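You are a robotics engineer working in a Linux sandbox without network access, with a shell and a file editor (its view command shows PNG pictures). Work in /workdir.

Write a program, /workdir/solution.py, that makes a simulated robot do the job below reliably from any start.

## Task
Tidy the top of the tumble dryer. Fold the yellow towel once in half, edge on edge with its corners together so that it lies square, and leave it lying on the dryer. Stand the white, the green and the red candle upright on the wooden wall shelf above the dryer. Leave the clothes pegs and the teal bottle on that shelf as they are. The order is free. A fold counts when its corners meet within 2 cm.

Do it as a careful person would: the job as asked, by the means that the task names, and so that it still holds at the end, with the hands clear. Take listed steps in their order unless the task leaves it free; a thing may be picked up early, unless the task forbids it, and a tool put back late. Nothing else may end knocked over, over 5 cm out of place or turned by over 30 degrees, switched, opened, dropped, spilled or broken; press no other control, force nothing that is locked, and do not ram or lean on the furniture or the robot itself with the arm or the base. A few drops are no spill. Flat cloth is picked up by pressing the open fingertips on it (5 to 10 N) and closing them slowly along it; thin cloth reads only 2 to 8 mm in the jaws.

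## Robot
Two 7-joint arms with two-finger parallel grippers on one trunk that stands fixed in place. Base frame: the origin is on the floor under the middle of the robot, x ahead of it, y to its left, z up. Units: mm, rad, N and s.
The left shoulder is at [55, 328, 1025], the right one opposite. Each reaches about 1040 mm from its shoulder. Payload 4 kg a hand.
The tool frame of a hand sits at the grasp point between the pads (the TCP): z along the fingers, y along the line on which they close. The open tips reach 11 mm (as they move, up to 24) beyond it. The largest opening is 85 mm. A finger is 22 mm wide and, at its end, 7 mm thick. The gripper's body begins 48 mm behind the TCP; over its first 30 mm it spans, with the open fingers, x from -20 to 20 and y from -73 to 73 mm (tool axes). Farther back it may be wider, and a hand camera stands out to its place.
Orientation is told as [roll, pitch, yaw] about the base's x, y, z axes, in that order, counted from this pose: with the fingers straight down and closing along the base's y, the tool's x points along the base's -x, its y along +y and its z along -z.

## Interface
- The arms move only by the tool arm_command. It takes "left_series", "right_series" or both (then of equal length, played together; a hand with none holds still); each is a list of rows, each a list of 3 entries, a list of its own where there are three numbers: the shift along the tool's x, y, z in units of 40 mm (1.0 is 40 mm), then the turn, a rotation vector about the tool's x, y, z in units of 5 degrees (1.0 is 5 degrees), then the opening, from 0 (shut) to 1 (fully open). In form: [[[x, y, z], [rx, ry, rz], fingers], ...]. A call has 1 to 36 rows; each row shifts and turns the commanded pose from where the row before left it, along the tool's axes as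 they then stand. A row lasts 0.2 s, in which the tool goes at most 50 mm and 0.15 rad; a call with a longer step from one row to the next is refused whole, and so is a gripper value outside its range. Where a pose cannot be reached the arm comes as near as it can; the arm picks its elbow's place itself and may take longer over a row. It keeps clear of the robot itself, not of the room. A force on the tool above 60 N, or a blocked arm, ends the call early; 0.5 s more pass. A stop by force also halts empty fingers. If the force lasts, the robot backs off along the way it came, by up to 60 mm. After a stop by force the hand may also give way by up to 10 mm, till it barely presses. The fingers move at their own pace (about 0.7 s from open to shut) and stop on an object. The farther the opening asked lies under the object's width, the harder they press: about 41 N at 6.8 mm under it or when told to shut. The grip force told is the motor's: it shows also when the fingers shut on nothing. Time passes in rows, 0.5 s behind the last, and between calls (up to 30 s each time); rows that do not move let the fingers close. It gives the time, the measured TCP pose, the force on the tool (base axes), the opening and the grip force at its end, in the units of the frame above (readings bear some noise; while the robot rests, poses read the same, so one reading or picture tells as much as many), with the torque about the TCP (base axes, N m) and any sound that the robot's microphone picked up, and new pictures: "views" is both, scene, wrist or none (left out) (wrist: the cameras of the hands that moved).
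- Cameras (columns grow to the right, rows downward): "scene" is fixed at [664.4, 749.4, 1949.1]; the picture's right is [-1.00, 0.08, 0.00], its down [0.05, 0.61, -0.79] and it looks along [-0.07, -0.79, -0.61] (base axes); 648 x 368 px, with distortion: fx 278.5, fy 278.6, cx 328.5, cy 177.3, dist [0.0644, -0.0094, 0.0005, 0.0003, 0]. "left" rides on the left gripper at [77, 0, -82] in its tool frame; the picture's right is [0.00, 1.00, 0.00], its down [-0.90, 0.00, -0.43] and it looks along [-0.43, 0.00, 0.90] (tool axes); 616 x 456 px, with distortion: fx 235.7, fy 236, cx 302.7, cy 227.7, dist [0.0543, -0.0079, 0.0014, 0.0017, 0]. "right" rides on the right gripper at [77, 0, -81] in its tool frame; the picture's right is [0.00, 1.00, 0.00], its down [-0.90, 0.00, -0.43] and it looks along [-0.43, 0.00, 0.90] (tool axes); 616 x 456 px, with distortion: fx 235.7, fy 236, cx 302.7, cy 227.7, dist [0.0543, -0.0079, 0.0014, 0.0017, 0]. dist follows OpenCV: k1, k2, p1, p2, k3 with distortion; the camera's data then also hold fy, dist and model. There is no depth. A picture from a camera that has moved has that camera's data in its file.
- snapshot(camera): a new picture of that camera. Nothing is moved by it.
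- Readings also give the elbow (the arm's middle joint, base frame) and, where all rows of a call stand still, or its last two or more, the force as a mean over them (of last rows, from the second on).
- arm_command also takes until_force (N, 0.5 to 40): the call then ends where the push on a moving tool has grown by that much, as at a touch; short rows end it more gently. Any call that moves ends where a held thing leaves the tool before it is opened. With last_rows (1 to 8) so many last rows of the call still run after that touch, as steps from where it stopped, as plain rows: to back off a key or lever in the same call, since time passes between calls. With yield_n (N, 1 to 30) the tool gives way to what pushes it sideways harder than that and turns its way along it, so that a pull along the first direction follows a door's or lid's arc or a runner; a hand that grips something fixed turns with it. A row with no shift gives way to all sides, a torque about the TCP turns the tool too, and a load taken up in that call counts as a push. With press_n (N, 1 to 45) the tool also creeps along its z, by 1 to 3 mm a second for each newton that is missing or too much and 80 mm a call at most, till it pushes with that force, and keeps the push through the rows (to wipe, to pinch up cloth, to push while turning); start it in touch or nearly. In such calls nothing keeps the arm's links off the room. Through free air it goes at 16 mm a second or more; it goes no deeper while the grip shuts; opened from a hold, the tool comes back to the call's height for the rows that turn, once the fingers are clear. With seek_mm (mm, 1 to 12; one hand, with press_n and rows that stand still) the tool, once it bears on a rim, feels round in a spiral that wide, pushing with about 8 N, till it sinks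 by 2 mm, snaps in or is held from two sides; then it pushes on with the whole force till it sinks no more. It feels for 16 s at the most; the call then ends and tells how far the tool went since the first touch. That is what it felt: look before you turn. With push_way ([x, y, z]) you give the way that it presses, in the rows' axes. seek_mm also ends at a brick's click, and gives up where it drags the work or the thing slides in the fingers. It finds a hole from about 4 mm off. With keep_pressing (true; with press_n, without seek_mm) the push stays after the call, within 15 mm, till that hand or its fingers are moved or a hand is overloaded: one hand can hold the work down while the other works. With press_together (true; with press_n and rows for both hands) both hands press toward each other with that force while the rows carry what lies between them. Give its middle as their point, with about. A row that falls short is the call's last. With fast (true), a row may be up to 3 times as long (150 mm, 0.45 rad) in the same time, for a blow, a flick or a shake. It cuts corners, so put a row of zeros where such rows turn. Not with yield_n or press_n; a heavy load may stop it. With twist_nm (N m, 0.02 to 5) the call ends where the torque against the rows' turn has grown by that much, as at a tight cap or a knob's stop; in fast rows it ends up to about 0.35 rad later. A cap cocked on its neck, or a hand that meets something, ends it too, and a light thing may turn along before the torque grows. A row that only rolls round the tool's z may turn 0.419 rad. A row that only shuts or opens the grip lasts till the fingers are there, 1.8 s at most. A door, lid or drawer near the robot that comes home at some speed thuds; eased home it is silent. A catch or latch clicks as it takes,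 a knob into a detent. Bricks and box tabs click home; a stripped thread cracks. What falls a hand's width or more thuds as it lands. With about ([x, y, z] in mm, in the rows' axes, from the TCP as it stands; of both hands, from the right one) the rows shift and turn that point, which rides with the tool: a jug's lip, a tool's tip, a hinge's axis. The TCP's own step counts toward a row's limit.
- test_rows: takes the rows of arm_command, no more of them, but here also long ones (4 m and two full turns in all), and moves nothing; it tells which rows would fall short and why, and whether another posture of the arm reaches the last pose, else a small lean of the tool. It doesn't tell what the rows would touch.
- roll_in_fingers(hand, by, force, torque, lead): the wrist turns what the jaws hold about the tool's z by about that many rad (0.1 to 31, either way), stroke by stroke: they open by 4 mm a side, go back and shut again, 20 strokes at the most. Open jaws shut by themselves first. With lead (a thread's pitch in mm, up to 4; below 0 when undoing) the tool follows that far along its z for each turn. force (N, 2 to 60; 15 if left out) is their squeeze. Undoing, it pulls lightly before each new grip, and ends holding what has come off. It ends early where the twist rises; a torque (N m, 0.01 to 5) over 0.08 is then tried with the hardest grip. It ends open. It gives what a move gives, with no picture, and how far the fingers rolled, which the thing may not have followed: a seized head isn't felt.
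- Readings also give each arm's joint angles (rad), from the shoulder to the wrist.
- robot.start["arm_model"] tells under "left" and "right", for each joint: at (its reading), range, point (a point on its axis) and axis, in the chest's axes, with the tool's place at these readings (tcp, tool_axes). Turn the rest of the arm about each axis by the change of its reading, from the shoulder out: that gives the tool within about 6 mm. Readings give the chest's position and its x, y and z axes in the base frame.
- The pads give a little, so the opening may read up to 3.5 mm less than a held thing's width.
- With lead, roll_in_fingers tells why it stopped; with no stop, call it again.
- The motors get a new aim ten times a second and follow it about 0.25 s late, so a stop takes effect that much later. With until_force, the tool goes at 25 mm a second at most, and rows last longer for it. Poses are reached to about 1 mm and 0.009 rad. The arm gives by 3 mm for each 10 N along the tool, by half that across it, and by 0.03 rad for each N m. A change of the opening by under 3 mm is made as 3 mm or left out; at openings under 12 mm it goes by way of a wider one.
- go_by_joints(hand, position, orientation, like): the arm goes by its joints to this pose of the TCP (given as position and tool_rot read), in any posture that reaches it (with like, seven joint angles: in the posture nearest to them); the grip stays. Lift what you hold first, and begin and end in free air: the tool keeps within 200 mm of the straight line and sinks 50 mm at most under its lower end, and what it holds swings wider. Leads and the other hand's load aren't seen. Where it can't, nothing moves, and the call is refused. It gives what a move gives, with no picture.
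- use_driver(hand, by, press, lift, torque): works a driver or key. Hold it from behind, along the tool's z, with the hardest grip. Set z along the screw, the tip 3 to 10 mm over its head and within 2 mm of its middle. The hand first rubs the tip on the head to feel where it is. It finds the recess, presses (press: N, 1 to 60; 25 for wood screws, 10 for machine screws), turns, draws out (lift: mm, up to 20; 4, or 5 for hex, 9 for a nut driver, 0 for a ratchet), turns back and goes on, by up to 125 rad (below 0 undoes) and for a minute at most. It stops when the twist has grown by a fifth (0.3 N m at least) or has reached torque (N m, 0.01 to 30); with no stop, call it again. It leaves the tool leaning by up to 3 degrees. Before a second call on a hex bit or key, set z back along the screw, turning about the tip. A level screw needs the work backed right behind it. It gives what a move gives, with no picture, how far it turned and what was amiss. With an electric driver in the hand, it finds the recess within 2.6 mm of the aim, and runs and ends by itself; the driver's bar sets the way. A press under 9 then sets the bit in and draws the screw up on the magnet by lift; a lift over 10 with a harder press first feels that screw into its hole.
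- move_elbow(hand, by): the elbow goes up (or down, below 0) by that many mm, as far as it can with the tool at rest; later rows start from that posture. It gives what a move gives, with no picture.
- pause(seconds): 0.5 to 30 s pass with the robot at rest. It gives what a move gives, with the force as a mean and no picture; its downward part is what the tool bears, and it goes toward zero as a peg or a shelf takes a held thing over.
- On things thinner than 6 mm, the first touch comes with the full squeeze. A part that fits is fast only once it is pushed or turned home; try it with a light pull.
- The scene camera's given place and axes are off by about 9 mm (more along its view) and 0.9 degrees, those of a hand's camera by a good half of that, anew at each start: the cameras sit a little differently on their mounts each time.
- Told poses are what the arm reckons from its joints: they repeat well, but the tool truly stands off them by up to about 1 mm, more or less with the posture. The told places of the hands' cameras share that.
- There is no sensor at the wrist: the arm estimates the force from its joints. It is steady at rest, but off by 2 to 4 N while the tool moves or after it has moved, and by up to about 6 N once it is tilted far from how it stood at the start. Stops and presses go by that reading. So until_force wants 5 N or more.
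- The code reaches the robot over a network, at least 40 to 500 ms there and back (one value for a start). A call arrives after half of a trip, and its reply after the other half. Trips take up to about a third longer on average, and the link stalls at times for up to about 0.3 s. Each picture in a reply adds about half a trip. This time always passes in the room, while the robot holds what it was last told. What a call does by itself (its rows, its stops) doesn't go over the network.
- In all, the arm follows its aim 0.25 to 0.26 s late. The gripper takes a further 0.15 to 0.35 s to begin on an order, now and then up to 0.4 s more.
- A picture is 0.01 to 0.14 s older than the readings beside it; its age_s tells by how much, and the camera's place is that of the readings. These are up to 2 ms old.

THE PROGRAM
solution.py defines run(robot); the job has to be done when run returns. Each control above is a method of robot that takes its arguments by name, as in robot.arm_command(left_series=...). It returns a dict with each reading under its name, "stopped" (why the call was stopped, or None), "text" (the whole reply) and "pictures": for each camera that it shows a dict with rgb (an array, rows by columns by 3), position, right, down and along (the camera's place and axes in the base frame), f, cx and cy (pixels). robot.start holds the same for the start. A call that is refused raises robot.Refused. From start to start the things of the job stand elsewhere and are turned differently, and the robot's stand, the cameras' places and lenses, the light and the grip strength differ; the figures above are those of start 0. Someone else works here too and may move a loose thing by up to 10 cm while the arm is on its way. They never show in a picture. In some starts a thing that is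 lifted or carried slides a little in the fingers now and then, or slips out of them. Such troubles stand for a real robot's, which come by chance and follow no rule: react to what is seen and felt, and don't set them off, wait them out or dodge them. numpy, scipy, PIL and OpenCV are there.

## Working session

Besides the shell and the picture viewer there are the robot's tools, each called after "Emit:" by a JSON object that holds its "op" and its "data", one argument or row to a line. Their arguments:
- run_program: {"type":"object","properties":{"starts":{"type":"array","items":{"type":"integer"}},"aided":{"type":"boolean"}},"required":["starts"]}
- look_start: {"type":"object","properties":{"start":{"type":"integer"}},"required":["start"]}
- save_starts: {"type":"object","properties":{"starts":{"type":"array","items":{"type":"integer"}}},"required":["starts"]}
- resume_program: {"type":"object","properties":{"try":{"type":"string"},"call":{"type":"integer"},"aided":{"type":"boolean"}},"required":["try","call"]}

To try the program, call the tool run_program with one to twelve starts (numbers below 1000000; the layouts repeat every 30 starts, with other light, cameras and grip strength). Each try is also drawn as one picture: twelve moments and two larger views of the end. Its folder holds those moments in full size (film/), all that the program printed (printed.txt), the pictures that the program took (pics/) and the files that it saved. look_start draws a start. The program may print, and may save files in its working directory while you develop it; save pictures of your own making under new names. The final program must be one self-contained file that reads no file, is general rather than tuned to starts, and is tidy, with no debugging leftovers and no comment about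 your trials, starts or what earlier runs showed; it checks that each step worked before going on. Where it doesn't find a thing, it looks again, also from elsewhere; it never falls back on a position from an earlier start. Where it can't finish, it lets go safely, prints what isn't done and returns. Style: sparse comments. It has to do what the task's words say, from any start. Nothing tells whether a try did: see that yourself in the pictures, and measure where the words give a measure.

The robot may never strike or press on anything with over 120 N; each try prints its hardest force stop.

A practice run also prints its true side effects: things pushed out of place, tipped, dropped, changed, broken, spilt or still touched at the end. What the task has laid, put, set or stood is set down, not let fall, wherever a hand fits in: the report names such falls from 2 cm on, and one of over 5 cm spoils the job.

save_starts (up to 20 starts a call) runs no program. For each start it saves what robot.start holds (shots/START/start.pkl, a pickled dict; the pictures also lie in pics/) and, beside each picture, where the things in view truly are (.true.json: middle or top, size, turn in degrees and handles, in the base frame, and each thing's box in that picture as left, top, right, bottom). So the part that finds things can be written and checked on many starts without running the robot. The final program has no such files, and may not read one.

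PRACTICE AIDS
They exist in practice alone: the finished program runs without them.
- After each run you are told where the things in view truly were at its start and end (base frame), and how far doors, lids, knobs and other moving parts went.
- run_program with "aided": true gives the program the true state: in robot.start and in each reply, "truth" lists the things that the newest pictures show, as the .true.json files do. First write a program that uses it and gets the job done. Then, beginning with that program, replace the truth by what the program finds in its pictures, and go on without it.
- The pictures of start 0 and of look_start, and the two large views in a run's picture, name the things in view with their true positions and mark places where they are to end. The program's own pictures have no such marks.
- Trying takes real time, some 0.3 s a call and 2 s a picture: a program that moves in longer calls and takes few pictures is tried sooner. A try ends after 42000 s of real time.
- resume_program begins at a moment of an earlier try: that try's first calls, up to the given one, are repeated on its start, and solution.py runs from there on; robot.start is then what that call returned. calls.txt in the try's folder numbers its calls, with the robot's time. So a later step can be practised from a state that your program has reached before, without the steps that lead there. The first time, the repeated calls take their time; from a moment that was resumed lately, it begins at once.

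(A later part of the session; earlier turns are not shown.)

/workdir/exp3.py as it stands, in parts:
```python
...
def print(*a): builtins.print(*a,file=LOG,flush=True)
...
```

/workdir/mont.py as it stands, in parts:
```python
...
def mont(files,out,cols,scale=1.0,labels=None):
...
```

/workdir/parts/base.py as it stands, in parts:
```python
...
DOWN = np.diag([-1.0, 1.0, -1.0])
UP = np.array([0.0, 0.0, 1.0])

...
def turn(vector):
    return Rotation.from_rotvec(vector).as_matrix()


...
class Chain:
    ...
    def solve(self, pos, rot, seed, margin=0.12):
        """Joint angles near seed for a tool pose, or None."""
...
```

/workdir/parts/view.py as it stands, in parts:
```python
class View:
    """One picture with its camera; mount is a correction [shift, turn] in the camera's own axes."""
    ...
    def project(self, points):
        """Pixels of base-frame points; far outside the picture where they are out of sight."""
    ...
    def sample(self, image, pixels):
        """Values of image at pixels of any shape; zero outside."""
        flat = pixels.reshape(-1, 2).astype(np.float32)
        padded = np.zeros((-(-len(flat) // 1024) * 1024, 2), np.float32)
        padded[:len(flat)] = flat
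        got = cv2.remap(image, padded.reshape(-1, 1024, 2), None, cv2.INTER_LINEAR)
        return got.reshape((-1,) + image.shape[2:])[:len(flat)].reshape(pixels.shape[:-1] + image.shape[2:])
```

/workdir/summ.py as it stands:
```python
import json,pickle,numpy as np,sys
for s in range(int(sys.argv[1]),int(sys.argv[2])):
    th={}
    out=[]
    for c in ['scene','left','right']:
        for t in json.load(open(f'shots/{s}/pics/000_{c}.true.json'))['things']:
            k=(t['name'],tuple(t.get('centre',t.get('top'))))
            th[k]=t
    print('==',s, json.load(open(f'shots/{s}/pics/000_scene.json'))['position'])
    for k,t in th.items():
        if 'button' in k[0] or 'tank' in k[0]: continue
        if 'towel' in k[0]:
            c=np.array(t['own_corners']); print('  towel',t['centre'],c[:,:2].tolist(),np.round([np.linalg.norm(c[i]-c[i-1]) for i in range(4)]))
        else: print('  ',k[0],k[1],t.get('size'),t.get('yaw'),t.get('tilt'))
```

```bash
cd /workdir && cat exp3.py exp4.py vd.py vw.py mont.py t1.py; cat shots/0/pics/000_left.true.json 2>/dev/null | head -c 3000; ls shots/0 shots/0/pics
```

```text
import builtins
LOG=open('log.txt','w')
def print(*a): builtins.print(*a,file=LOG,flush=True)
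def towel(r):
    for t in r.get('truth',[]):
        if t['name']=='face towel': return t
def tw(r):
    t=towel(r); print('   towel',t and (t['own_corners'],t['top_z'],t['lies_open']))
def run(robot):
    P=PAR[tuple(round(v) for v in robot.start['pictures']['scene']['position'])]; print(P)
    x=X(robot)
    t0=time.time()
    c=np.array(towel(robot.start)['own_corners'])
    w=P['w']; side=P['side']
    L=(c[0]+c[3])/2+[P['bl'],-side,0]; R=(c[1]+c[2])/2+[P['br'],side,0]
    z=lambda p,h: np.array([p[0],p[1],850+h])
    DL=lambda d:aim(0,d,90); DR=lambda d:aim(0,d,-90)
    x.joints('right',z(R,150),DR(90),[0,0.2,0,1.8,0,1.1,0])
    x.joints('left',z(L,150),DL(90),[0,0.2,0,1.8,0,1.1,0])
    
    g=w/85
    x.move('down',left=[(z(L,28),DL(90),g,6)],right=[(z(R,28),DR(90),g,6)])
    x.move('press',left=[(None,None,g,6)],right=[(None,None,g,6)],press_n=P['f'])
    n=int(w/8)
    x.move('pinch',left=[(None,None,0.0,n),(None,None,0,2)],right=[(None,None,0.0,n),(None,None,0,2)],press_n=P['f'])
    tw(x.last)
    def both(pts):
        a={}
        for k,p,D in (('left',L,DL),('right',R,DR)):
            a[k]=[(z(p+[dx,0,0],h)-24*D(d)[:,2],D(d),0,n) for dx,h,d,n in pts]
        return a
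    x.move('lift',**both([(0,40,90,3)]))
    tw(x.last)
    if x.last['stopped'] or min(x.last['left_gripper_width'],x.last['right_gripper_width'])<1: 
        builtins.print('RESULT pinch failed',P,x.last['left_gripper_width'],x.last['right_gripper_width']); return
    dip=P['dip']
    x.move('up',**both(P['up'])); tw(x.last)
    x.last=robot.pause(seconds=1.0); tw(x.last)
    for seg in P['lay']:
        x.move('lay',**both(seg)); tw(x.last)
    x.move('open',left=[(None,None,0.25,2)],right=[(None,None,0.25,2)])
    x.move('up',**{k:[(x.pose(k)[0]-40*x.pose(k)[1][:,2],None,None,4),(x.pose(k)[0]+[0,0,80],None,None,3)] for k in ('left','right')})
    tw(x.last); z0=towel(x.last)['top_z']; c=np.array(towel(x.last)['own_corners']); e0=(c[0]-c[3],c[1]-c[2])
    if P['pat']:
        def at(dy,h):
            return {k:[(z(p+[e-5,sg*dy,0],h)-24*D(80)[:,2],D(80),0,0)] for k,p,D,sg in (('left',L,DL,-1),('right',R,DR,1))}
        for dy in (5,):
            x.move('pat',**at(dy,45)); x.move('pat',step=4,**at(dy,0),until_force=8); x.move('pat',**at(dy,45)); tw(x.last)
    x.move('up',**{k:[(x.pose(k)[0]+[60,0,80],None,None,4)] for k in ('left','right')},views='both')
    c=np.array(towel(x.last)['own_corners'])
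    builtins.print('RESULT',c[0]-c[3],c[1]-c[2],towel(x.last)['top_z'],time.time()-t0)
import builtins
LOG=open('log.txt','w')
def print(*a): builtins.print(*a,file=LOG,flush=True)
DATA=[]
def things(r,name): return [t for t in r.get('truth',[]) if t['name']==name]
def run(robot):
    x=X(robot); t0=time.time()
    known={}
    def shot(tag,cam='right'):
        r=x.snap(cam); DATA.append(dict(tag=tag,cam=cam,pic=r['pictures'][cam],truth=r.get('truth'),pose=x.pose(cam) if cam!='scene' else None))
        print('shot',tag,[(t['centre'],t['tilt']) for t in things(r,'pillar candle')],[t['centre'] for t in things(r,'face towel')],[t['centre'] for t in things(r,'bleach bottle')])
        return r
    try: job(robot,x,shot)
    finally:
        pickle.dump(DATA,open('data.pkl','wb')); builtins.print('real',time.time()-t0)
def job(robot,x,shot):
    tc=np.array(things(robot.start,'face towel')[0]['centre'])
    shelf=np.array(things(robot.start,'laundry shelf')[0]['top'])
    cs=[np.array(t['centre']) for t in things(robot.start,'pillar candle')]
    sh=x.chain['right'].shoulder
    def radial(p): return np.degrees(np.arctan2(p[1]-sh[1],p[0]-sh[0]))
    def seed(p,R):
        w=p-309*R[:,2]; d=w-sh; r=np.linalg.norm(d)
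        e=np.arccos(np.clip((r*r-421**2-314**2)/(2*421*314),-0.8,0.99))
        a=np.arctan2(np.hypot(*d[:2]),d[2])-np.arctan2(314*np.sin(e),421+314*np.cos(e))
        return [np.arctan2(d[1],d[0]),a,0,e,0,np.arccos(R[2,2])-a-e,0]
    def J(p,R): p=np.array(p,float); x.joints('right',p,R,seed(p,R))
    J([tc[0]-50,tc[1],1130],aim(10,55)); shot('V1')
    x.move('v2',step=45,right=[([tc[0]-10,tc[1]+170,1080],aim(15,45),None,0)]); shot('V2')
    x.move('v3',step=45,right=[([tc[0]+10,tc[1]-170,1080],aim(5,45),None,0)]); shot('V3')
    J([tc[0]-20,tc[1]-60,1090],aim(0,90,-90)); shot('V4')
    J([tc[0]-20,tc[1]-60,1090],aim(0,90,90)); shot('V5')
    J([570,tc[1]-170,1540],aim(0,0)); shot('S1')
    x.move('s2',step=45,right=[([570,tc[1]-170,1680],aim(0,5),None,0)]); r=shot('S2')
    x.move('s3',step=45,right=[([570,tc[1]-320,1640],aim(-5,5),None,0)]); r2=shot('S3')
    pegs=things(r,'clothes peg')+things(r2,'clothes peg'); bottle=things(r,'bleach bottle')+things(r2,'bleach bottle')
    ytop=min(t['centre'][1] for t in pegs); print('pegs end',ytop-shelf[1],'bottle',bottle[0],bottle[0]['centre'][1]-shelf[1])
    front=shelf[0]-90
    slots=[np.array([front+60,ytop-62-76*i,1450+60]) for i in (2,1,0)]
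    dip=3
    cs.sort(key=lambda c:c[0])
    for c,slot in zip(cs,slots):
        p=np.array([c[0],c[1],910]); 
        for dh in (0,-15,15,-30,30,-45,45):
            R=aim(radial(p)+dh,dip); pre=p-90*R[:,2]*[1,1,0]+[0,0,70]
            if x.chain['right'].solve(pre,R,np.array(seed(pre,R))) is not None: break
        J([front-90,pre[1]*0.5-160,1150],aim(radial(pre),dip)) if x.pose('right')[0][2]>1300 else None
        J(pre,R); r=shot('pre')
        now=min((np.array(t['centre']) for t in things(r,'pillar candle')),key=lambda v:np.linalg.norm(v-c))
        if np.linalg.norm(now-c)>3: builtins.print('MOVED at pre',c,now)
        p=np.array([now[0],now[1],910]); c=now
        x.move('near',right=[(p-55*R[:,2]*[1,1,0]+[0,0,25],None,1,0)]); r=shot('near')
        now=min((np.array(t['centre']) for t in things(r,'pillar candle')),key=lambda v:np.linalg.norm(v-c))
        if np.linalg.norm(now-c)>3: builtins.print('MOVED at near',c,now)
        p=np.array([now[0],now[1],910])
        x.move('in',step=15,right=[(p,None,1,0)]); shot('in')
        x.move('close',right=[(None,None,0.72,1),(None,None,0,1),(None,None,0,1)])
        x.move('lift',step=15,right=[(p+[0,0,30],None,0,0)]); shot('lift')
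        if x.last['stopped']: builtins.print('STOP lift',x.last['stopped']); shot('stop','scene'); return
        hub=np.array([front-70,np.clip(p[1],-400,-150),1100]); 
        x.move('hub',right=[(p+[0,0,110],None,0,0),(hub,aim(radial(hub),dip),0,0)])
        if x.last['stopped']: builtins.print('STOP hub',x.last['stopped']); shot('stop'); shot('stop','scene'); return
        top=np.array([front-70,slot[1],1545]); Rs=aim(radial(slot),dip)
        x.move('top',right=[(top,Rs,0,0)]); shot('top')
        if x.last['stopped']: builtins.print('STOP top',x.last['stopped']); shot('stop','scene'); return
        x.move('over',right=[(slot+[0,0,12],Rs,0,0)])
        if x.last['stopped']: builtins.print('STOP over',x.last['stopped']); shot('stop');shot('stop','scene'); return
        x.move('set',step=2,right=[(slot+[0,0,-15],Rs,0,0)],until_force=5); shot('set')
        x.move('open',right=[(None,None,0.82,1),(None,None,0.82,1)])
        x.move('back',step=20,right=[(x.pose('right')[0]-140*Rs[:,2]+[0,0,10],None,None,0)]); shot('back')
        x.move('open',right=[(None,None,1,1)])
import pickle,sys,cv2
from mont import mont
# vd.py cols scale run:tag[:k] ...
ims=[];lab=[]
for a in sys.argv[3:]:
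    run,tags=a.split(':'); D=pickle.load(open(f'runs/{run}/data.pkl','rb'))
    for t in tags.split(','):
        k=0
        if '#' in t: t,k=t.split('#'); k=int(k)
        d=[d for d in D if d['tag']==t][k]; ims.append(d['pic']['rgb'][:,:,::-1].copy()); lab.append(run+t)
mont(ims,'v/a.png',int(sys.argv[1]),float(sys.argv[2]),lab)
import glob,cv2,sys
from mont import mont
# vw.py dir cam from to cols scale [crop]
d,cam,a,b,cols,sc=sys.argv[1:7]
fs=sorted(glob.glob(f'runs/{d}/pics/*{cam}.png'))[int(a):int(b)]
crop=[int(v) for v in sys.argv[7].split(',')] if len(sys.argv)>7 else [0,1000,0,1000]
mont([cv2.imread(f)[crop[0]:crop[1],crop[2]:crop[3]] for f in fs],'v/a.png',int(cols),float(sc),[f[-13:] for f in fs])
import sys,cv2,numpy as np
def mont(files,out,cols,scale=1.0,labels=None):
    ims=[cv2.imread(f) if isinstance(f,str) else f for f in files]
    ims=[cv2.resize(i,None,fx=scale,fy=scale,interpolation=cv2.INTER_AREA if scale<1 else cv2.INTER_CUBIC) for i in ims]
    h=max(i.shape[0] for i in ims); w=max(i.shape[1] for i in ims)
    rows=(len(ims)+cols-1)//cols
    M=np.zeros((rows*h,cols*w,3),np.uint8)
    for k,i in enumerate(ims):
        r,c=divmod(k,cols); M[r*h:r*h+i.shape[0],c*w:c*w+i.shape[1]]=i
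        if labels: cv2.putText(M,str(labels[k]),(c*w+4,r*h+16),0,0.5,(0,255,255),1)
    cv2.imwrite(out,M)
if __name__=='__main__':
    fs=sys.argv[4:]
    mont(fs,sys.argv[1],int(sys.argv[2]),float(sys.argv[3]),[f[-28:] for f in fs])
import pickle,json
exec(open('parts/base.py').read()+open('parts/view.py').read())
from mont import mont
ims=[]
for run,tags,z in (('008_start1',['S2','S3'],1450),('008_start12',['S2','S3'],1450),('008_start3',['V1','V5'],850)):
    D=pickle.load(open(f'runs/{run}/data.pkl','rb'))
    ref=[t for d in D for t in d['truth'] if t['name']==('laundry shelf' if z>1000 else 'tumble dryer top')][0]['top']
    for tag in tags:
        v=View([d for d in D if d['tag']==tag][0]['pic'])
        hx,hy=(160,500) if z>1000 else (350,500)
        s=1.25
        X,Y=np.meshgrid(np.arange(hx,-hx,-s),np.arange(hy,-hy,-s),indexing='ij')
        im=v.sample(v.rgb,v.project(np.stack([X+ref[0],Y+ref[1],0*X+z],-1)))[:,:,::-1].copy()
        for gx in range(-300,301,100): cv2.line(im,(0,int((hx-gx)/s)),(2000,int((hx-gx)/s)),(255,0,0),1)
        for gy in range(-400,401,100): cv2.line(im,(int((hy-gy)/s),0),(int((hy-gy)/s),2000),(255,0,0),1)
        ims.append(im)
cv2.imwrite('v/a.png',np.vstack([np.hstack(ims[i:i+2]) for i in (0,2,4)]))
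{"time_s": 0.0, "things": [{"name": "face towel", "centre": [550.0, -71.0, 853.0], "corners": [[717.0, 100.0, 853.0], [376.0, 109.0, 853.0], [374.0, -235.0, 853.0], [715.0, -243.0, 853.0]], "top_z": 854.0, "own_corners": [[376.0, 109.0, 853.0], [374.0, -235.0, 853.0], [715.0, -243.0, 853.0], [717.0, 100.0, 853.0]], "lies_open": 1.0, "box": [-14, 170, 176, 345]}, {"name": "tumble dryer top", "top": [585.0, -70.0, 850.0], "size": [580.0, 550.0], "yaw": -90.0}, {"name": "pillar candle", "centre": [662.0, 170.0, 894.0], "size": [54.0, 54.0, 89.0], "yaw": 3.0, "tilt": 0, "foot_top_z": [850.0, 939.0], "box": [196, 304, 233, 367]}, {"name": "laundry shelf", "top": [800.0, -290.0, 1450.0], "size": [800.0, 180.0], "yaw": -90.0}, {"name": "pillar candle", "centre": [745.0, -310.0, 894.0], "size": [54.0, 54.0, 89.0], "yaw": 77.0, "tilt": 0, "foot_top_z": [850.0, 939.0], "box": [-14, 340, 2, 367]}, {"name": "pillar candle", "centre": [780.0, -23.0, 894.0], "size": [54.0, 54.0, 89.0], "yaw": -134.0, "tilt": 0, "foot_top_z": [850.0, 939.0], "box": [105, 348, 138, 377]}, {"name": "tumble dryer start button", "centre": [294.0, -325.0, 760.0], "handles": [[292.0, -325.0, 760.0]], "moves": "slides", "axis": [1.0, 0.0, 0.0], "now": -0.0, "shut_open": [0.0, 2.0]}, {"name": "tumble dryer power button", "centre": [294.0, -220.0, 760.0], "handles": [[292.0, -220.0, 760.0]], "moves": "slides", "axis": [1.0, 0.0, 0.0], "now": -0.0, "shut_open": [0.0, 2.0]}, {"name": "tumble dryer water tank", "centre": [368.0, 118.0, 768.0], "handles": [[272.0, 120.0, 751.0]], "moves": "slides", "axis": [-1.0, 0.0, 0.0], "now": 0.0, "shut_open": [0.0, 200.0], "box": [76, 90, 242, 120]}]}shots/0:
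pics
start.pkl

shots/0/pics:
000_left.json
000_left.png
000_left.true.json
000_right.json
000_right.png
000_right.true.json
000_scene.json
000_scene.png
000_scene.true.json
```

View /workdir/start0/pics/000_scene.png

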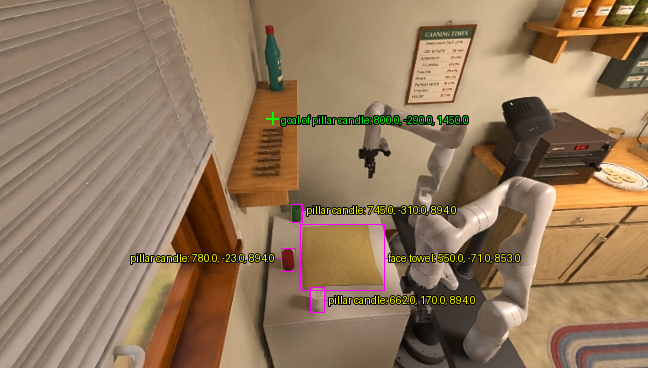

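```bash
cd /workdir && python vd.py 3 0.9 008_start1:V1,V2,V3,V4,V5,S1,S2,S3,pre && python summ.py | head -45
```

```text
Traceback (most recent call last):
  File "/workdir/summ.py", line 2, in <module>
    for s in range(int(sys.argv[1]),int(sys.argv[2])):
                       ~~~~~~~~^^^
IndexError: list index out of range
```

View /workdir/v/a.png

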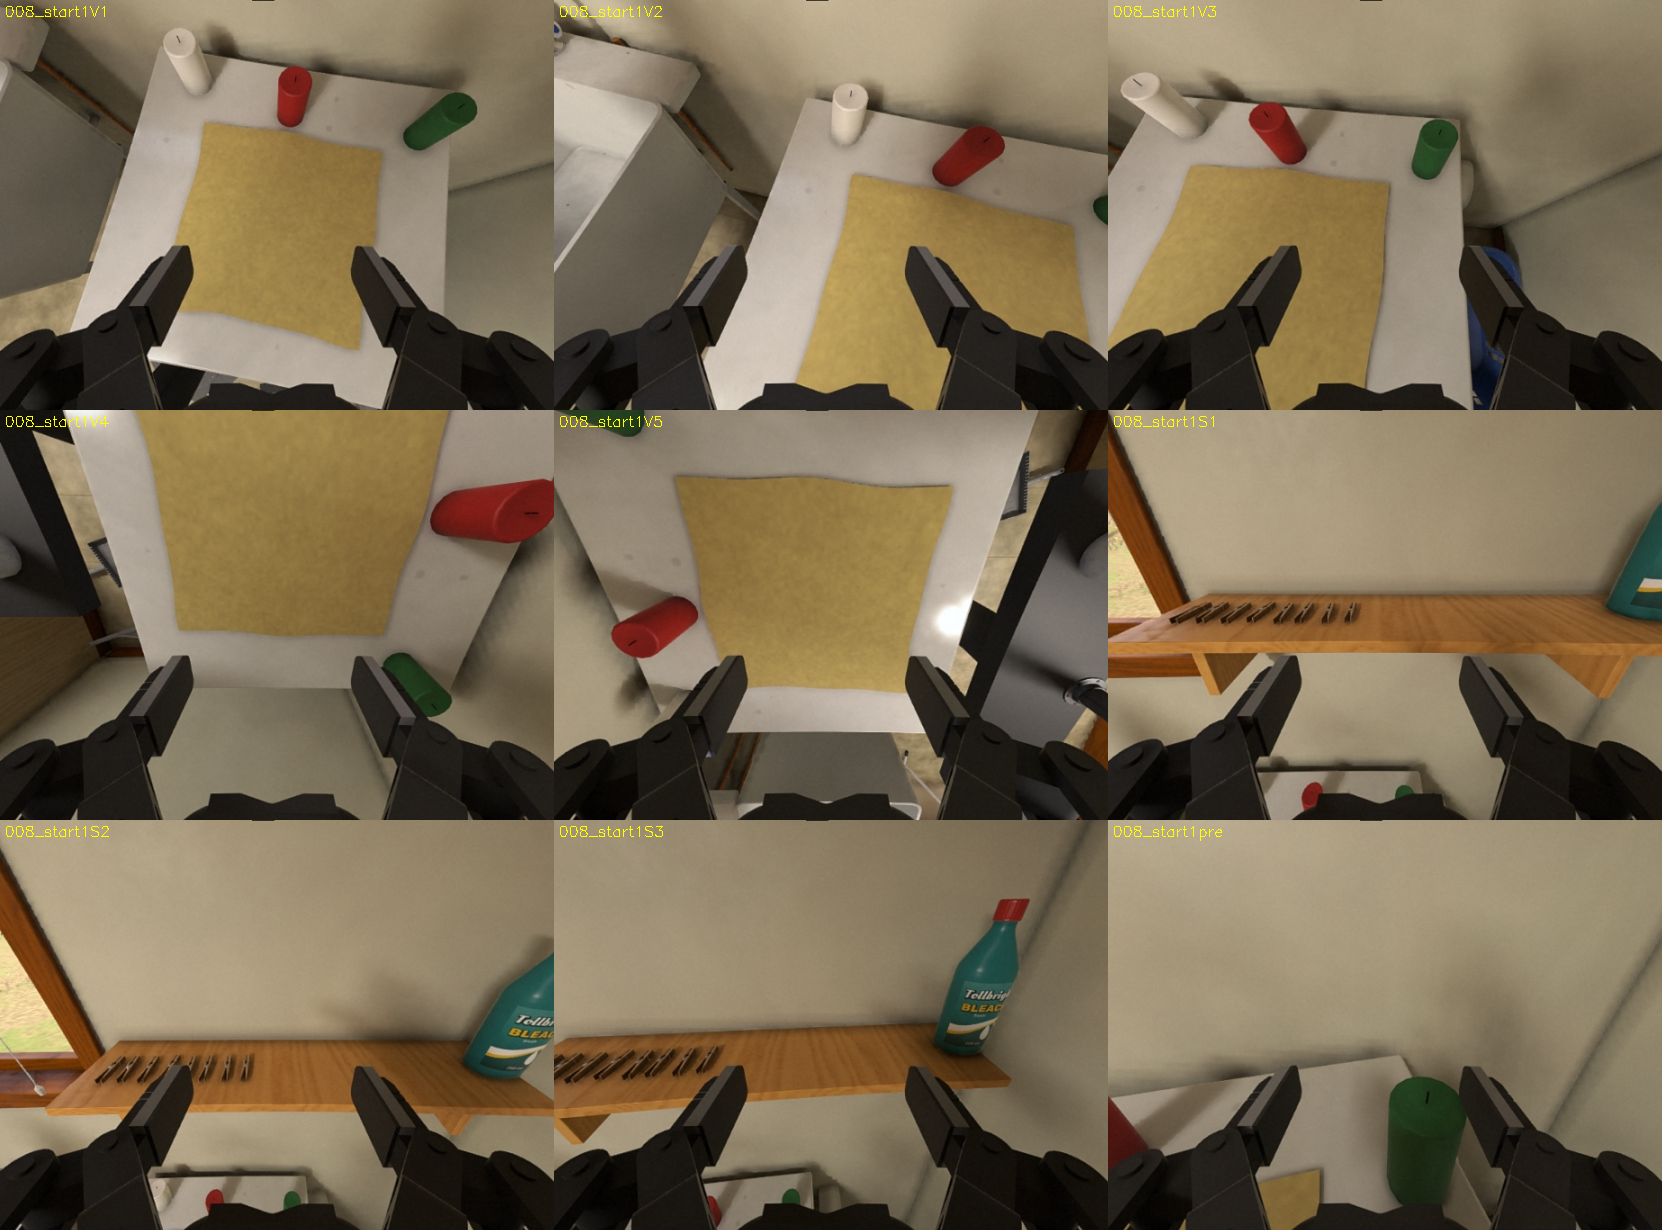

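```bash
cd /workdir && cat summ.py; python - <<'E'
import json,glob,numpy as np
for s in range(30):
    T={}
    for f in glob.glob(f'shots/{s}/pics/*.true.json'):
        for t in json.load(open(f))['things']:
            T.setdefault(t['name'],{})[tuple(t.get('centre',t.get('top',[0])))]=t
    d=list(T['tumble dryer top'])[0]
    cs=sorted(T.get('pillar candle',{}))
    b=list(T.get('bleach bottle',{}).values())
    sh=list(T.get('laundry shelf',{}))
    print(s,'dry',[int(v) for v in d[:2]],'cand',[(int(c[0]),int(c[1])) for c in cs],'bot',[(int(x['centre'][0]-d[0]-215),int(x['centre'][1]-d[1]+220),x['yaw']) for x in b], 'sh',[(int(x[0]-d[0]),int(x[1]-d[1]),x[2]) for x in sh])
E
```

```text
import json,pickle,numpy as np,sys
for s in range(int(sys.argv[1]),int(sys.argv[2])):
    th={}
    out=[]
    for c in ['scene','left','right']:
        for t in json.load(open(f'shots/{s}/pics/000_{c}.true.json'))['things']:
            k=(t['name'],tuple(t.get('centre',t.get('top'))))
            th[k]=t
    print('==',s, json.load(open(f'shots/{s}/pics/000_scene.json'))['position'])
    for k,t in th.items():
        if 'button' in k[0] or 'tank' in k[0]: continue
        if 'towel' in k[0]:
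            c=np.array(t['own_corners']); print('  towel',t['centre'],c[:,:2].tolist(),np.round([np.linalg.norm(c[i]-c[i-1]) for i in range(4)]))
        else: print('  ',k[0],k[1],t.get('size'),t.get('yaw'),t.get('tilt'))
0 dry [585, -70] cand [(662, 170), (745, -310), (780, -23)] bot [] sh [(215, -220, 1450.0)]
1 dry [635, -270] cand [(809, -507), (816, -261), (849, -69)] bot [] sh [(215, -220, 1450.0)]
2 dry [585, -70] cand [(769, -59), (810, 165), (819, -275)] bot [] sh [(215, -220, 1450.0)]
3 dry [635, -170] cand [(814, -429), (841, -293), (851, -99)] bot [] sh [(215, -220, 1450.0)]
4 dry [585, -70] cand [(768, -297), (774, -70), (799, 194)] bot [] sh [(215, -220, 1450.0)]
5 dry [585, -70] cand [(773, 200), (774, -287), (787, -119)] bot [] sh [(215, -220, 1450.0)]
6 dry [585, -120] cand [(815, -69), (821, 130), (827, -284)] bot [] sh [(215, -220, 1450.0)]
7 dry [585, -170] cand [(708, 77), (767, -81), (831, -419)] bot [] sh [(215, -220, 1450.0)]
8 dry [585, -120] cand [(786, -382), (786, 66), (834, -159)] bot [] sh [(215, -220, 1450.0)]
9 dry [585, -120] cand [(729, 121), (772, -392), (772, -215)] bot [] sh [(215, -220, 1450.0)]
10 dry [585, -70] cand [(601, 179), (787, -239), (837, -47)] bot [] sh [(215, -220, 1450.0)]
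11 dry [585, -120] cand [(630, -380), (752, 131), (783, -82)] bot [] sh [(215, -220, 1450.0)]
12 dry [585, -120] cand [(762, -145), (840, -88), (844, -374)] bot [] sh [(215, -220, 1450.0)]
13 dry [585, -220] cand [(731, 47), (794, -292), (821, -193)] bot [] sh [(215, -220, 1450.0)]
14 dry [635, -170] cand [(863, -219), (872, 60), (888, -111)] bot [] sh [(215, -220, 1450.0)]
15 dry [585, -120] cand [(767, -258), (795, -96), (809, -368)] bot [] sh [(215, -220, 1450.0)]
16 dry [585, -120] cand [(687, -367), (790, -12), (822, -164)] bot [] sh [(215, -220, 1450.0)]
17 dry [635, -170] cand [(741, 49), (762, -440), (842, -172)] bot [] sh [(215, -220, 1450.0)]
18 dry [585, -120] cand [(667, 146), (737, -379), (813, -109)] bot [] sh [(215, -220, 1450.0)]
19 dry [585, -120] cand [(638, 108), (770, -327), (801, -79)] bot [] sh [(215, -220, 1450.0)]
20 dry [585, -120] cand [(783, -331), (816, -80), (842, 46)] bot [] sh [(215, -220, 1450.0)]
21 dry [585, -120] cand [(703, -346), (833, 95), (835, -52)] bot [] sh [(215, -220, 1450.0)]
22 dry [585, -170] cand [(781, -170), (782, 27), (825, -293)] bot [] sh [(215, -220, 1450.0)]
23 dry [585, -70] cand [(712, 145), (794, 25), (827, -314)] bot [] sh [(215, -220, 1450.0)]
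24 dry [585, -170] cand [(707, -402), (800, -444), (828, -29)] bot [] sh [(215, -220, 1450.0)]
25 dry [585, -120] cand [(775, -34), (787, 58), (838, -138)] bot [] sh [(215, -220, 1450.0)]
26 dry [585, -120] cand [(626, -366), (772, 138), (798, -147)] bot [] sh [(215, -220, 1450.0)]
27 dry [585, -120] cand [(640, -344), (750, 125), (829, -329)] bot [] sh [(215, -220, 1450.0)]
28 dry [585, -120] cand [(751, -339), (813, -105), (821, 13)] bot [] sh [(215, -220, 1450.0)]
29 dry [585, -120] cand [(680, -344), (778, -99), (826, 129)] bot [] sh [(215, -220, 1450.0)]
```

```bash
cd /workdir && cat > cs.py <<'E'
import pickle,json,glob
exec(open('parts/base.py').read()+open('parts/view.py').read())
np.set_printoptions(precision=2,suppress=True,linewidth=200)
rows=[]
for s in range(40):
    st=pickle.load(open(f'shots/{s}/start.pkl','rb'))
    if s==0:
        for k in ('left','right'): print(np.array(st['arm_model'][k]['range']).T, np.array(st['arm_model'][k]['axis']))
    for cam in ('left','right'):
        v=View(st['pictures'][cam]); T=json.load(open(f'shots/{s}/pics/000_{cam}.true.json'))['things']
        t=[t for t in T if t['name']=='face towel']
        if not t: continue
        c=np.array(t[0]['centre'])
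        g=np.mgrid[-150:151:10,-150:151:10].reshape(2,-1).T
        P=np.c_[g+c[:2],0*g[:,0]+853]; D=np.c_[np.r_[g[:31]*[0,1]+[-205,0],g[:31]*[0,1]+[205,0]]+c[:2],np.full(62,850)]
        out=[]
        for Q in (P,D):
            px=v.project(Q); ok=(px>3).all(1)&(px<[612,452]).all(1)
            col=v.sample(v.rgb,px[ok]).astype(float) if ok.any() else np.zeros((0,3)); col=col[col.max(1)>70]
            if len(col)<8: out+= [np.nan]*3; continue
            l=np.log(col+4); out+=[np.median(l[:,0]-l[:,1]),np.median(l[:,1]-l[:,2]),np.median(col[:,1])]
        rows.append(out)
R=np.array(rows); print(len(R)); print(np.nanpercentile(R,[0,5,50,95,100],axis=0))
print(np.nanpercentile(R[:,:2]-R[:,3:5],[0,5,50,95,100],axis=0))
E
python cs.py
```

```text
[[-3.05 -2.2  -3.05  0.03 -3.05 -2.04 -3.05]
 [ 3.05  2.2   3.05  2.53  3.05  2.04  3.05]] [[ 0.    0.   -1.  ]
 [-0.96 -0.29  0.  ]
 [ 0.07 -0.24  0.97]
 [-0.39  0.89  0.25]
 [ 0.92  0.39  0.03]
 [-0.39  0.92 -0.  ]
 [ 0.   -0.   -1.  ]]
[[-3.05 -2.2  -3.05  0.03 -3.05 -2.04 -3.05]
 [ 3.05  2.2   3.05  2.53  3.05  2.04  3.05]] [[ 0.    0.    1.  ]
 [ 0.94 -0.34  0.  ]
 [-0.13 -0.35 -0.93]
 [ 0.53  0.77 -0.36]
 [-0.84  0.54 -0.09]
 [ 0.54  0.84  0.  ]
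 [-0.   -0.    1.  ]]
80
[[  0.13   0.45 109.     0.03   0.06 136.5 ]
 [  0.15   0.49 119.9    0.06   0.1  139.95]
 [  0.2    0.53 136.     0.1    0.13 161.5 ]
 [  0.24   0.59 165.05   0.15   0.16 202.1 ]
 [  0.29   0.6  172.     0.2    0.22 228.  ]]
[[0.06 0.32]
 [0.08 0.35]
 [0.1  0.41]
 [0.11 0.44]
 [0.11 0.45]]
```

```bash
cd /workdir && cat > parts/view.py <<'E'


def grow(mask, size):
    return cv2.dilate(mask.astype(np.uint8), cv2.getStructuringElement(cv2.MORPH_ELLIPSE, (size, size))) > 0


def shrink(mask, size):
    return ~grow(~mask, size)


def level(x, y, z):
    """Points of a level grid, x down the rows and y along the columns."""
    return np.stack(np.broadcast_arrays(x[:, None], y[None, :], float(z)), -1)


class View:
    """One picture of a hand camera."""

    def __init__(self, picture, mount=np.zeros(6)):
        self.told_origin = np.array(picture["position"], float)
        self.told_axes = np.column_stack([picture[k] for k in ("right", "down", "along")])
        self.focal = np.array([picture["f"], picture.get("fy", picture["f"])])
        self.centre = np.array([picture["cx"], picture["cy"]])
        self.dist = np.array(picture.get("dist", np.zeros(5)), float)
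        self.correct(mount)
        log = np.log(cv2.GaussianBlur(np.asarray(picture["rgb"], np.float32), (0, 0), 0.7) + 4)
        self.light = log.mean(2)
        self.red = log[..., 0] - log[..., 1]
        self.yellow = log[..., 1] - log[..., 2]
        self.tones = np.dstack([self.light, self.red, self.yellow])
        self.bright = np.percentile(self.light, 80)
        grey = (np.abs(self.red - 0.1) < 0.3) & (np.abs(self.yellow - 0.1) < 0.3)
        hand = grow(shrink(grey & (self.light < self.bright - 0.6), 7), 15)
        hand[:len(hand) // 2] = False
        self.clear = np.pad(~hand[3:-3, 3:-3], 3).astype(np.float32)

    def correct(self, mount):
        """Applies the mount's error: a shift and a turn in the camera's own axes."""
        self.origin = self.told_origin + self.told_axes @ mount[:3]
        self.axes = self.told_axes @ turn(mount[3:])

    def project(self, points):
        """Pixels of base-frame points; far outside the picture where they are out of sight."""
        c = (np.asarray(points, float) - self.origin) @ self.axes
        depth = np.maximum(c[..., 2], 1e-3)
        x, y = c[..., 0] / depth, c[..., 1] / depth
        k1, k2, p1, p2, k3 = self.dist
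        r = np.minimum(x * x + y * y, 4.0)
        gain = 1 + r * (k1 + r * (k2 + r * k3))
        bent = np.stack([x * gain + 2 * p1 * x * y + p2 * (r + 2 * x * x),
                         y * gain + 2 * p2 * x * y + p1 * (r + 2 * y * y)], -1)
        return np.where((r < 4.0)[..., None], bent * self.focal + self.centre, -1e4)

    def on_level(self, pixels, z):
        k = np.array([[self.focal[0], 0, self.centre[0]], [0, self.focal[1], self.centre[1]], [0, 0, 1]])
        flat = cv2.undistortPointsIter(np.asarray(pixels, float).reshape(-1, 1, 2), k, self.dist, None, None,
                                       (cv2.TERM_CRITERIA_COUNT, 20, 0))[:, 0]
        rays = np.column_stack([flat, np.ones(len(flat))]) @ self.axes.T
        return self.origin + rays * ((z - self.origin[2]) / rays[:, 2:])


def sample(image, pixels):
    """Values of an image at pixels of any shape; zero outside it."""
    flat = pixels.reshape(-1, 2).astype(np.float32)
    padded = np.zeros((-(-len(flat) // 1024) * 1024, 2), np.float32)
    padded[:len(flat)] = flat
    got = cv2.remap(np.asarray(image, np.float32), padded.reshape(-1, 1024, 2), None, cv2.INTER_LINEAR)
    return got.reshape((-1,) + image.shape[2:])[:len(flat)].reshape(pixels.shape[:-1] + image.shape[2:])
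E
cat > parts/towel_see.py <<'E'


def towel_outline(view, z):
    """Outline of the towel as points on the level z, and which of them are truly its edge; or None."""
    x, y = np.arange(250.0, 1000.0), np.arange(-750.0, 450.0)
    pixels = view.project(level(x, y, z))
    light, red, yellow = np.moveaxis(sample(view.tones, pixels), -1, 0)
    hue = (red > -0.05) & (red < 0.38) & (light > view.bright - 1.1)
    count, labels, stats, _ = cv2.connectedComponentsWithStats(
        grow(shrink(hue & (yellow > 0.36), 9), 9).astype(np.uint8))
    areas = stats[1:, cv2.CC_STAT_AREA]
    if count < 2 or areas.max() < 8000:
        return None
    core = labels == 1 + areas.argmax()
    around = grow(core, 31) & ~grow(core, 13) & (yellow < 0.3) & (light > view.bright - 0.6)
    if around.sum() < 200:
        return None
    cloth = grow(core, 13) & hue & (yellow > (np.median(yellow[core]) + np.median(yellow[around])) / 2)
    contours, _ = cv2.findContours(cloth.astype(np.uint8), cv2.RETR_EXTERNAL, cv2.CHAIN_APPROX_NONE)
    cols, rows = max(contours, key=cv2.contourArea)[:, 0].T
    hidden = grow((sample(view.clear, pixels) < 0.5) | (np.abs(red - 0.1) > 0.45), 7)
    return np.column_stack([x[rows], y[cols]]), ~hidden[rows, cols]


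def fit_line(points):
    """Unit normal and offset of the line through 2-D points."""
    middle = points.mean(0)
    normal = np.linalg.svd(points - middle, full_matrices=False)[2][1]
    return normal, normal @ middle


def towel_corners(view, z):
    """Corners near-left, near-right, far-right and far-left on the level z; NaN where one is not seen."""
    corners = np.full((4, 3), np.nan)
    found = towel_outline(view, z)
    if found is None:
        return corners
    points, real = found
    for k, way in enumerate([(-1, 1), (-1, -1), (1, -1), (1, 1)]):
        at = np.argmax(points @ way)
        legs = [(at + sign * np.arange(8, 40)) % len(points) for sign in (1, -1)]
        if not real[at] or min(real[leg].mean() for leg in legs) < 0.7:
            continue
        (a, p), (b, q) = [fit_line(points[leg[real[leg]]]) for leg in legs]
        if abs(a @ b) < 0.45:
            corner = np.linalg.solve([a, b], [p, q])
            if np.linalg.norm(corner - points[at]) < 10:
                corners[k] = [*corner, z]
    return corners


def calibrate(views, z):
    """Fits a camera's mount to the towel's corners in several views: mount, corners and misfit in pixels."""
    for view in views:
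        view.correct(np.zeros(6))
    guesses = np.array([towel_corners(view, z) for view in views])
    seen = ~np.isnan(guesses[..., 0])
    if seen.sum() < 10 or seen.sum(0).min() < 1:
        return None
    pixels = [view.project(guess[mask]) for view, guess, mask in zip(views, guesses, seen)]

    def misses(values):
        corners = np.column_stack([values[7:].reshape(4, 2), np.full(4, values[6])])
        errors = []
        for view, target, mask in zip(views, pixels, seen):
            view.correct(values[:6])
            errors.append((view.project(corners[mask]) - target).ravel() / 0.6)
        return np.r_[values[:3] / 4, values[3:6] / 0.007, (values[6] - z) / 2, np.concatenate(errors)]

    first = np.r_[np.zeros(6), z, np.nanmedian(guesses[..., :2], 0).ravel()]
    fit = least_squares(misses, first, x_scale=np.r_[np.ones(3), np.full(3, 0.003), np.ones(9)], loss="soft_l1", f_scale=2)
    misfit = 0.6 * np.sqrt(np.mean(misses(fit.x)[7:] ** 2))
    return fit.x[:6], np.column_stack([fit.x[7:].reshape(4, 2), np.full(4, fit.x[6])]), misfit
E
cat > lib.py <<'E'
import pickle,json,glob,time,sys
exec(''.join(open(f'parts/{n}.py').read() for n in ('base','view','towel_see','candle_see','shelf_see') if glob.glob(f'parts/{n}.py')))
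from mont import mont
np.set_printoptions(precision=1,suppress=True,linewidth=200)
def load(run): return pickle.load(open(f'runs/{run}/data.pkl','rb'))
def things(T,name): return [t for t in T or [] if t['name']==name]
E
cat > t2.py <<'E'
from lib import *
for s in (1,3,12,26):
    D=load(f'008_start{s}'); V=[d for d in D if d['tag'][0]=='V']
    st=pickle.load(open(f'shots/{s}/start.pkl','rb'))
    views=[View(d['pic']) for d in V]+[View(st['pictures']['right'])]
    tr=np.array(things(V[0]['truth'],'face towel')[0]['own_corners'])
    t=time.time(); m,c,e=calibrate(views,853); print(s,'mount',m[:3],np.degrees(m[3:])*10,'misfit',round(e,2),'t',round(time.time()-t,1)); print('  err',(c-tr).ravel())
    for v in views: print('    ',(towel_corners(v,c[0,2])-tr)[:,:2].ravel())
E
python t2.py
```

```text
1 mount [1.4 0.4 3.9] [-1.9 -0.4 -2.8] misfit 0.22 t 0.6
  err [-1.3 -0.4  1.7 -1.9  1.7  1.7 -0.5  0.5  1.7 -1.1  1.   1.7]
     [ nan  nan -2.7  1.3 -0.6  0.8 -1.6  1.2]
     [ nan  nan  nan  nan -0.5  0.8 -0.8  0.3]
     [ nan  nan  nan  nan -0.2  0.2 -0.5  1.9]
     [ nan  nan -1.6  1.3 -0.1 -0.7  nan  nan]
     [ nan  nan -2.1  2.  -0.5  2.   nan  nan]
     [-1.5 -0.6 -2.5  1.7 -1.1  0.4  nan  nan]
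3 mount [2.6 1.  3.5] [ 0.8  1.3 -0.2] misfit 0.26 t 0.5
  err [ 0.7 -1.4  1.2 -1.3  1.3  1.2  1.  -0.5  1.2  0.8 -0.4  1.2]
     [ nan  nan -0.8  1.8  0.8 -0.3  0.5 -0.4]
     [ nan  nan  nan  nan  0.4 -0.8  1.3 -1. ]
     [ nan  nan  nan  nan  1.5 -1.   0.8 -0. ]
     [ nan  nan -0.7  1.   0.7 -1.8  nan  nan]
     [ nan  nan -2.   2.5  1.1 -1.7  nan  nan]
     [ 0.2 -1.5 -2.2  0.   0.3 -1.   nan  nan]
12 mount [-4.2 -0.9  1.4] [-10.3  -0.4   4.6] misfit 0.27 t 0.5
  err [-0.7 -0.2  0.3 -2.1 -0.2  0.3  1.5 -1.8  0.3  0.1 -0.   0.3]
     [ nan  nan -1.8 -1.   1.3 -1.4  0.2 -0. ]
     [ nan  nan  nan  nan  1.5 -2.4  0.6 -0.5]
     [ nan  nan  nan  nan  1.4 -2.5 -0.2 -0. ]
     [nan nan -2.  0.  1. -1. nan nan]
     [-0.7 -0.3 -1.8 -0.3  1.4 -1.   nan  nan]
     [-0.3  0.  -2.6 -0.6 -0.3 -2.4  nan  nan]
26 mount [ 1.6  0.9 -7.6] [-4.4 -1.   3.4] misfit 0.36 t 0.5
  err [-0.6 -2.3  0.8 -0.5  0.2  0.8  2.2 -0.6  0.8  1.3  0.9  0.8]
     [ nan  nan -0.9  0.1  2.8  0.2  1.6  1.6]
     [ nan  nan  nan  nan  2.1 -1.2  1.   0. ]
     [ nan  nan  nan  nan  3.8 -1.7  1.2  0.9]
     [ nan  nan -0.9  0.3  1.5  1.   nan  nan]
     [ nan  nan -1.1  0.   3.   0.   nan  nan]
     [-0.9 -1.7 -0.8 -1.4  1.6 -1.8  nan  nan]
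```

```bash
cd /workdir && cat > parts/candle_see.py <<'E'


def wax(view, colour):
    """Where a picture has the colour of that candle."""
    if colour == "red":
        return view.red > 0.85
    if colour == "green":
        return (view.red < -0.3) & (view.yellow > 0.2)
    return (np.abs(view.red - 0.12) < 0.2) & (np.abs(view.yellow - 0.14) < 0.2) & (view.light > view.bright - 0.55)


def candle_outline(view, centres, axis):
    """Pixels and normals along the visible edges of candles at these centres, and pixels inside them."""
    to_camera = view.origin - centres
    height = to_camera @ axis
    front = to_camera - height[:, None] * axis
    distance = np.linalg.norm(front, axis=1, keepdims=True) + 1e-6
    front = front / distance
    side = np.cross(axis, front)
    graze = np.arccos(np.minimum(CANDLE_RADIUS / distance, 0.99))
    sign = np.where(height > 0, 1.0, -1.0)[:, None]
    t = np.linspace(-1, 1, 8)[None]

    def wall(angle, along):
        ring = np.cos(angle)[..., None] * front[:, None] + np.sin(angle)[..., None] * side[:, None]
        return centres[:, None] + CANDLE_RADIUS * ring + (along * CANDLE_HEIGHT / 2)[..., None] * axis

    behind = np.pi + 0.9 * t * (np.pi - graze)
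    curves = [wall(graze, 0.9 * t), wall(-graze, 0.9 * t), wall(0.9 * t * graze, -sign), wall(0.9 * t * graze, sign),
              wall(np.where(np.abs(height[:, None]) > CANDLE_HEIGHT / 2, behind, 0.8 * t * graze), sign)]
    pixels = view.project(np.stack(curves, 1))
    normals = np.gradient(pixels, axis=2)[..., ::-1] * [1, -1]
    normals /= np.linalg.norm(normals, axis=-1, keepdims=True) + 1e-6
    pixels, normals = pixels.reshape(len(centres), -1, 2), normals.reshape(len(centres), -1, 2)
    middle = view.project(centres)[:, None]
    return pixels, normals, middle + 0.8 * (pixels - middle)


def candle_score(views, colour, centres, axis):
    """How well a candle at each centre explains the pictures, from 0 to 1."""
    edges = fill = seen = 0
    for view in views:
        pixels, normals, inside = candle_outline(view, centres, axis)
        clear = sample(view.clear, pixels)
        across = np.linalg.norm(sample(view.tones, pixels + normals) - sample(view.tones, pixels - normals), axis=-1)
        along = normals[..., ::-1] * [1, -1]
        noise = np.linalg.norm(sample(view.tones, pixels + along) - sample(view.tones, pixels - along), axis=-1)
        step = np.maximum(across - noise, 0)
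        edges = edges + (clear * step / (step + (0.03 if colour == "white" else 0.12))).sum(1)
        fill = fill + (clear * sample(wax(view, colour) | (view.clear < 0.5), inside)).sum(1)
        seen = seen + clear.sum(1)
    seen = np.maximum(seen, 16 * len(views))
    return edges / seen * (fill / seen) ** 2


def spread(middle, reach, step):
    """Points of a level grid around middle."""
    steps = np.arange(-reach, reach + 1e-6, step)
    return level(middle[0] + steps, middle[1] + steps, middle[2]).reshape(-1, 3)


def find_candle(views, colour, middle, reach, axis=UP, step=4.0):
    """The best place for that candle within reach of middle, on its level, and the score there."""
    centres = spread(middle, reach, step)
    likely = sum(np.where(sample(view.clear, view.project(centres)) > 0.5,
                          sample(wax(view, colour), view.project(centres)) - 0.5, 0) for view in views) >= 0
    if not likely.any():
        return np.array(middle, float), 0.0
    centres = centres[likely]
    scores = np.concatenate([candle_score(views, colour, part, axis)
                             for part in np.array_split(centres, 1 + len(centres) // 3000)])
    centres = np.concatenate([spread(c, step / 2, step / 6) for c in centres[np.argsort(-scores)[:12]]])
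    scores = candle_score(views, colour, centres, axis)
    return centres[scores.argmax()], float(scores.max())
E
sed -i 's/^UP = np.array(\[0.0, 0.0, 1.0\])/UP = np.array([0.0, 0.0, 1.0])\nCANDLE_RADIUS, CANDLE_HEIGHT = 27.0, 89.0/' parts/base.py
cat > t3.py <<'E'
from lib import *
ims=[]
def draw(d,v,cs,axis=UP):
    im=d['pic']['rgb'][:,:,::-1].copy(); im[v.clear<0.5]//=2; im[...,0][v.clear<0.5]+=60
    for c in cs:
        for p in candle_outline(v,c[None],axis)[0][0]: cv2.circle(im,(int(round(p[0])),int(round(p[1]))),1,(255,0,0),-1)
    return im
for s in (1,3,12,26):
    D=load(f'008_start{s}'); V=[d for d in D if d['tag'][0]=='V']
    views=[View(d['pic']) for d in V]
    m,c,e=calibrate(views+[View(pickle.load(open(f'shots/{s}/start.pkl','rb'))['pictures']['right'])],853)
    tr=np.array([t['centre'] for t in things(V[0]['truth'],'pillar candle')]); got={}
    for col in ('red','green','white'):
        t=time.time(); p,sc=find_candle(views[:3],col,np.r_[c.mean(0)[:2]+[50,0],894.5],340); got[col]=p
        k=np.linalg.norm(tr-p,axis=1).argmin()
        far=spread(np.r_[c.mean(0)[:2]+[50,0],894.5],340,4.0); far=far[np.linalg.norm(far-p,axis=1)>25]
        print(s,col,p-tr[k],round(sc,2),'t',round(time.time()-t,1),'second',round(max(candle_score(views[:3],col,f,UP).max() for f in np.array_split(far,10)),2) if col=='white' else '')
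    ims.append(draw(V[0],views[0],got.values()))
    for d in D:
        if d['tag'] in('pre','near','in'):
            v=View(d['pic'],m); tr=np.array([t['centre'] for t in things(d['truth'],'pillar candle')]); c0=tr[np.linalg.norm(tr-d['pose'][0]-60*d['pose'][1][:,2],axis=1).argmin()]
            col=min(got,key=lambda k:np.linalg.norm(got[k]-c0))
            p,sc=find_candle([v],col,np.r_[c0[:2]+[7,-9],894.5],60,step=2.0); print('    ',d['tag'],col,p-c0,round(sc,2))
            if col=='white' and d['tag']!='pre': ims.append(draw(d,v,[p]))
mont(ims,'v/a.png',3,0.9)
E
python t3.py
```

```text
1 red [-2.4  1.1  0.5] 0.74 t 0.1 second 
1 green [-2.7  2.5  0.5] 0.66 t 0.2 second 
1 white [-3.4  0.5  0.5] 0.71 t 0.5 second 0.4
     pre green [-1.3 -0.3  0.5] 0.53
     near green [-0.3 -0.3  0.5] 0.66
     in green [ 0.3 -0.7  0.5] 0.52
     pre green [  67.7  -22.3 -599.5] 0.0
     near red [-0.3 -0.7  0.5] 0.68
     in red [ 0.3 -1.3  0.5] 0.63
     pre white [-1.3  0.   0.5] 0.69
     near white [-1.3 -1.   0.5] 0.61
     in white [ 0.3 -1.   0.5] 0.6
3 red [-1.2 -0.5  0.5] 0.69 t 0.2 second 
3 green [-2.2  0.8  0.5] 0.65 t 0.2 second 
3 white [-2.6 -1.2  0.5] 0.63 t 0.6 second 0.42
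     pre green [-1.7 -1.3  0.5] 0.64
     near green [-3.7 -2.   0.5] 0.57
     in green [-2.7 -2.3  0.5] 0.47
     pre red [ 1.7 -1.3  0.5] 0.65
     near red [-2.3 -2.   0.5] 0.61
     in red [-2.  -3.   0.5] 0.6
     pre white [-1.7 -0.7  0.5] 0.64
     near white [-2.3 -2.3  0.5] 0.62
     in white [-1.  -2.7  0.5] 0.54
12 red [-0.8 -0.5  0.5] 0.62 t 0.2 second 
12 green [-0.8  0.2  0.5] 0.36 t 0.2 second 
12 white [-2.2  0.5  0.5] 0.66 t 0.6 second 0.34
     pre white [-1.7 -1.   0.5] 0.75
     near white [-2.7 -1.   0.5] 0.61
     in green [2.  1.3 0.5] 0.14
     pre green [-1.7 -0.3  0.5] 0.57
     near green [-2.  -2.   0.5] 0.35
     in green [-4.  -4.   0.5] 0.44
     pre red [-1.3 -1.   0.5] 0.64
     near red [-4.7 -3.   0.5] 0.7
     in red [-3.3 -2.   0.5] 0.6
26 red [-0.6  0.6  0.5] 0.69 t 0.2 second 
26 green [ 2.1 -3.7  0.5] 0.56 t 0.2 second 
26 white [0.1 1.  0.5] 0.64 t 0.5 second 0.37
     pre green [ 1.7 -2.3  0.5] 0.43
     near green [ 2.  -3.3 -1.5] 0.23
     in green [ 2.3 -3.3  0.5] 0.31
     pre white [ 0.7 -0.3  0.5] 0.66
     near white [ 1.3 -0.3  0.5] 0.54
     in white [ 0.3 -2.   0.5] 0.55
     pre red [ 1.  -1.3  0.5] 0.67
     near red [ 0.3 -1.3  0.5] 0.65
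     in red [ 0.7 -1.   0.5] 0.62
```

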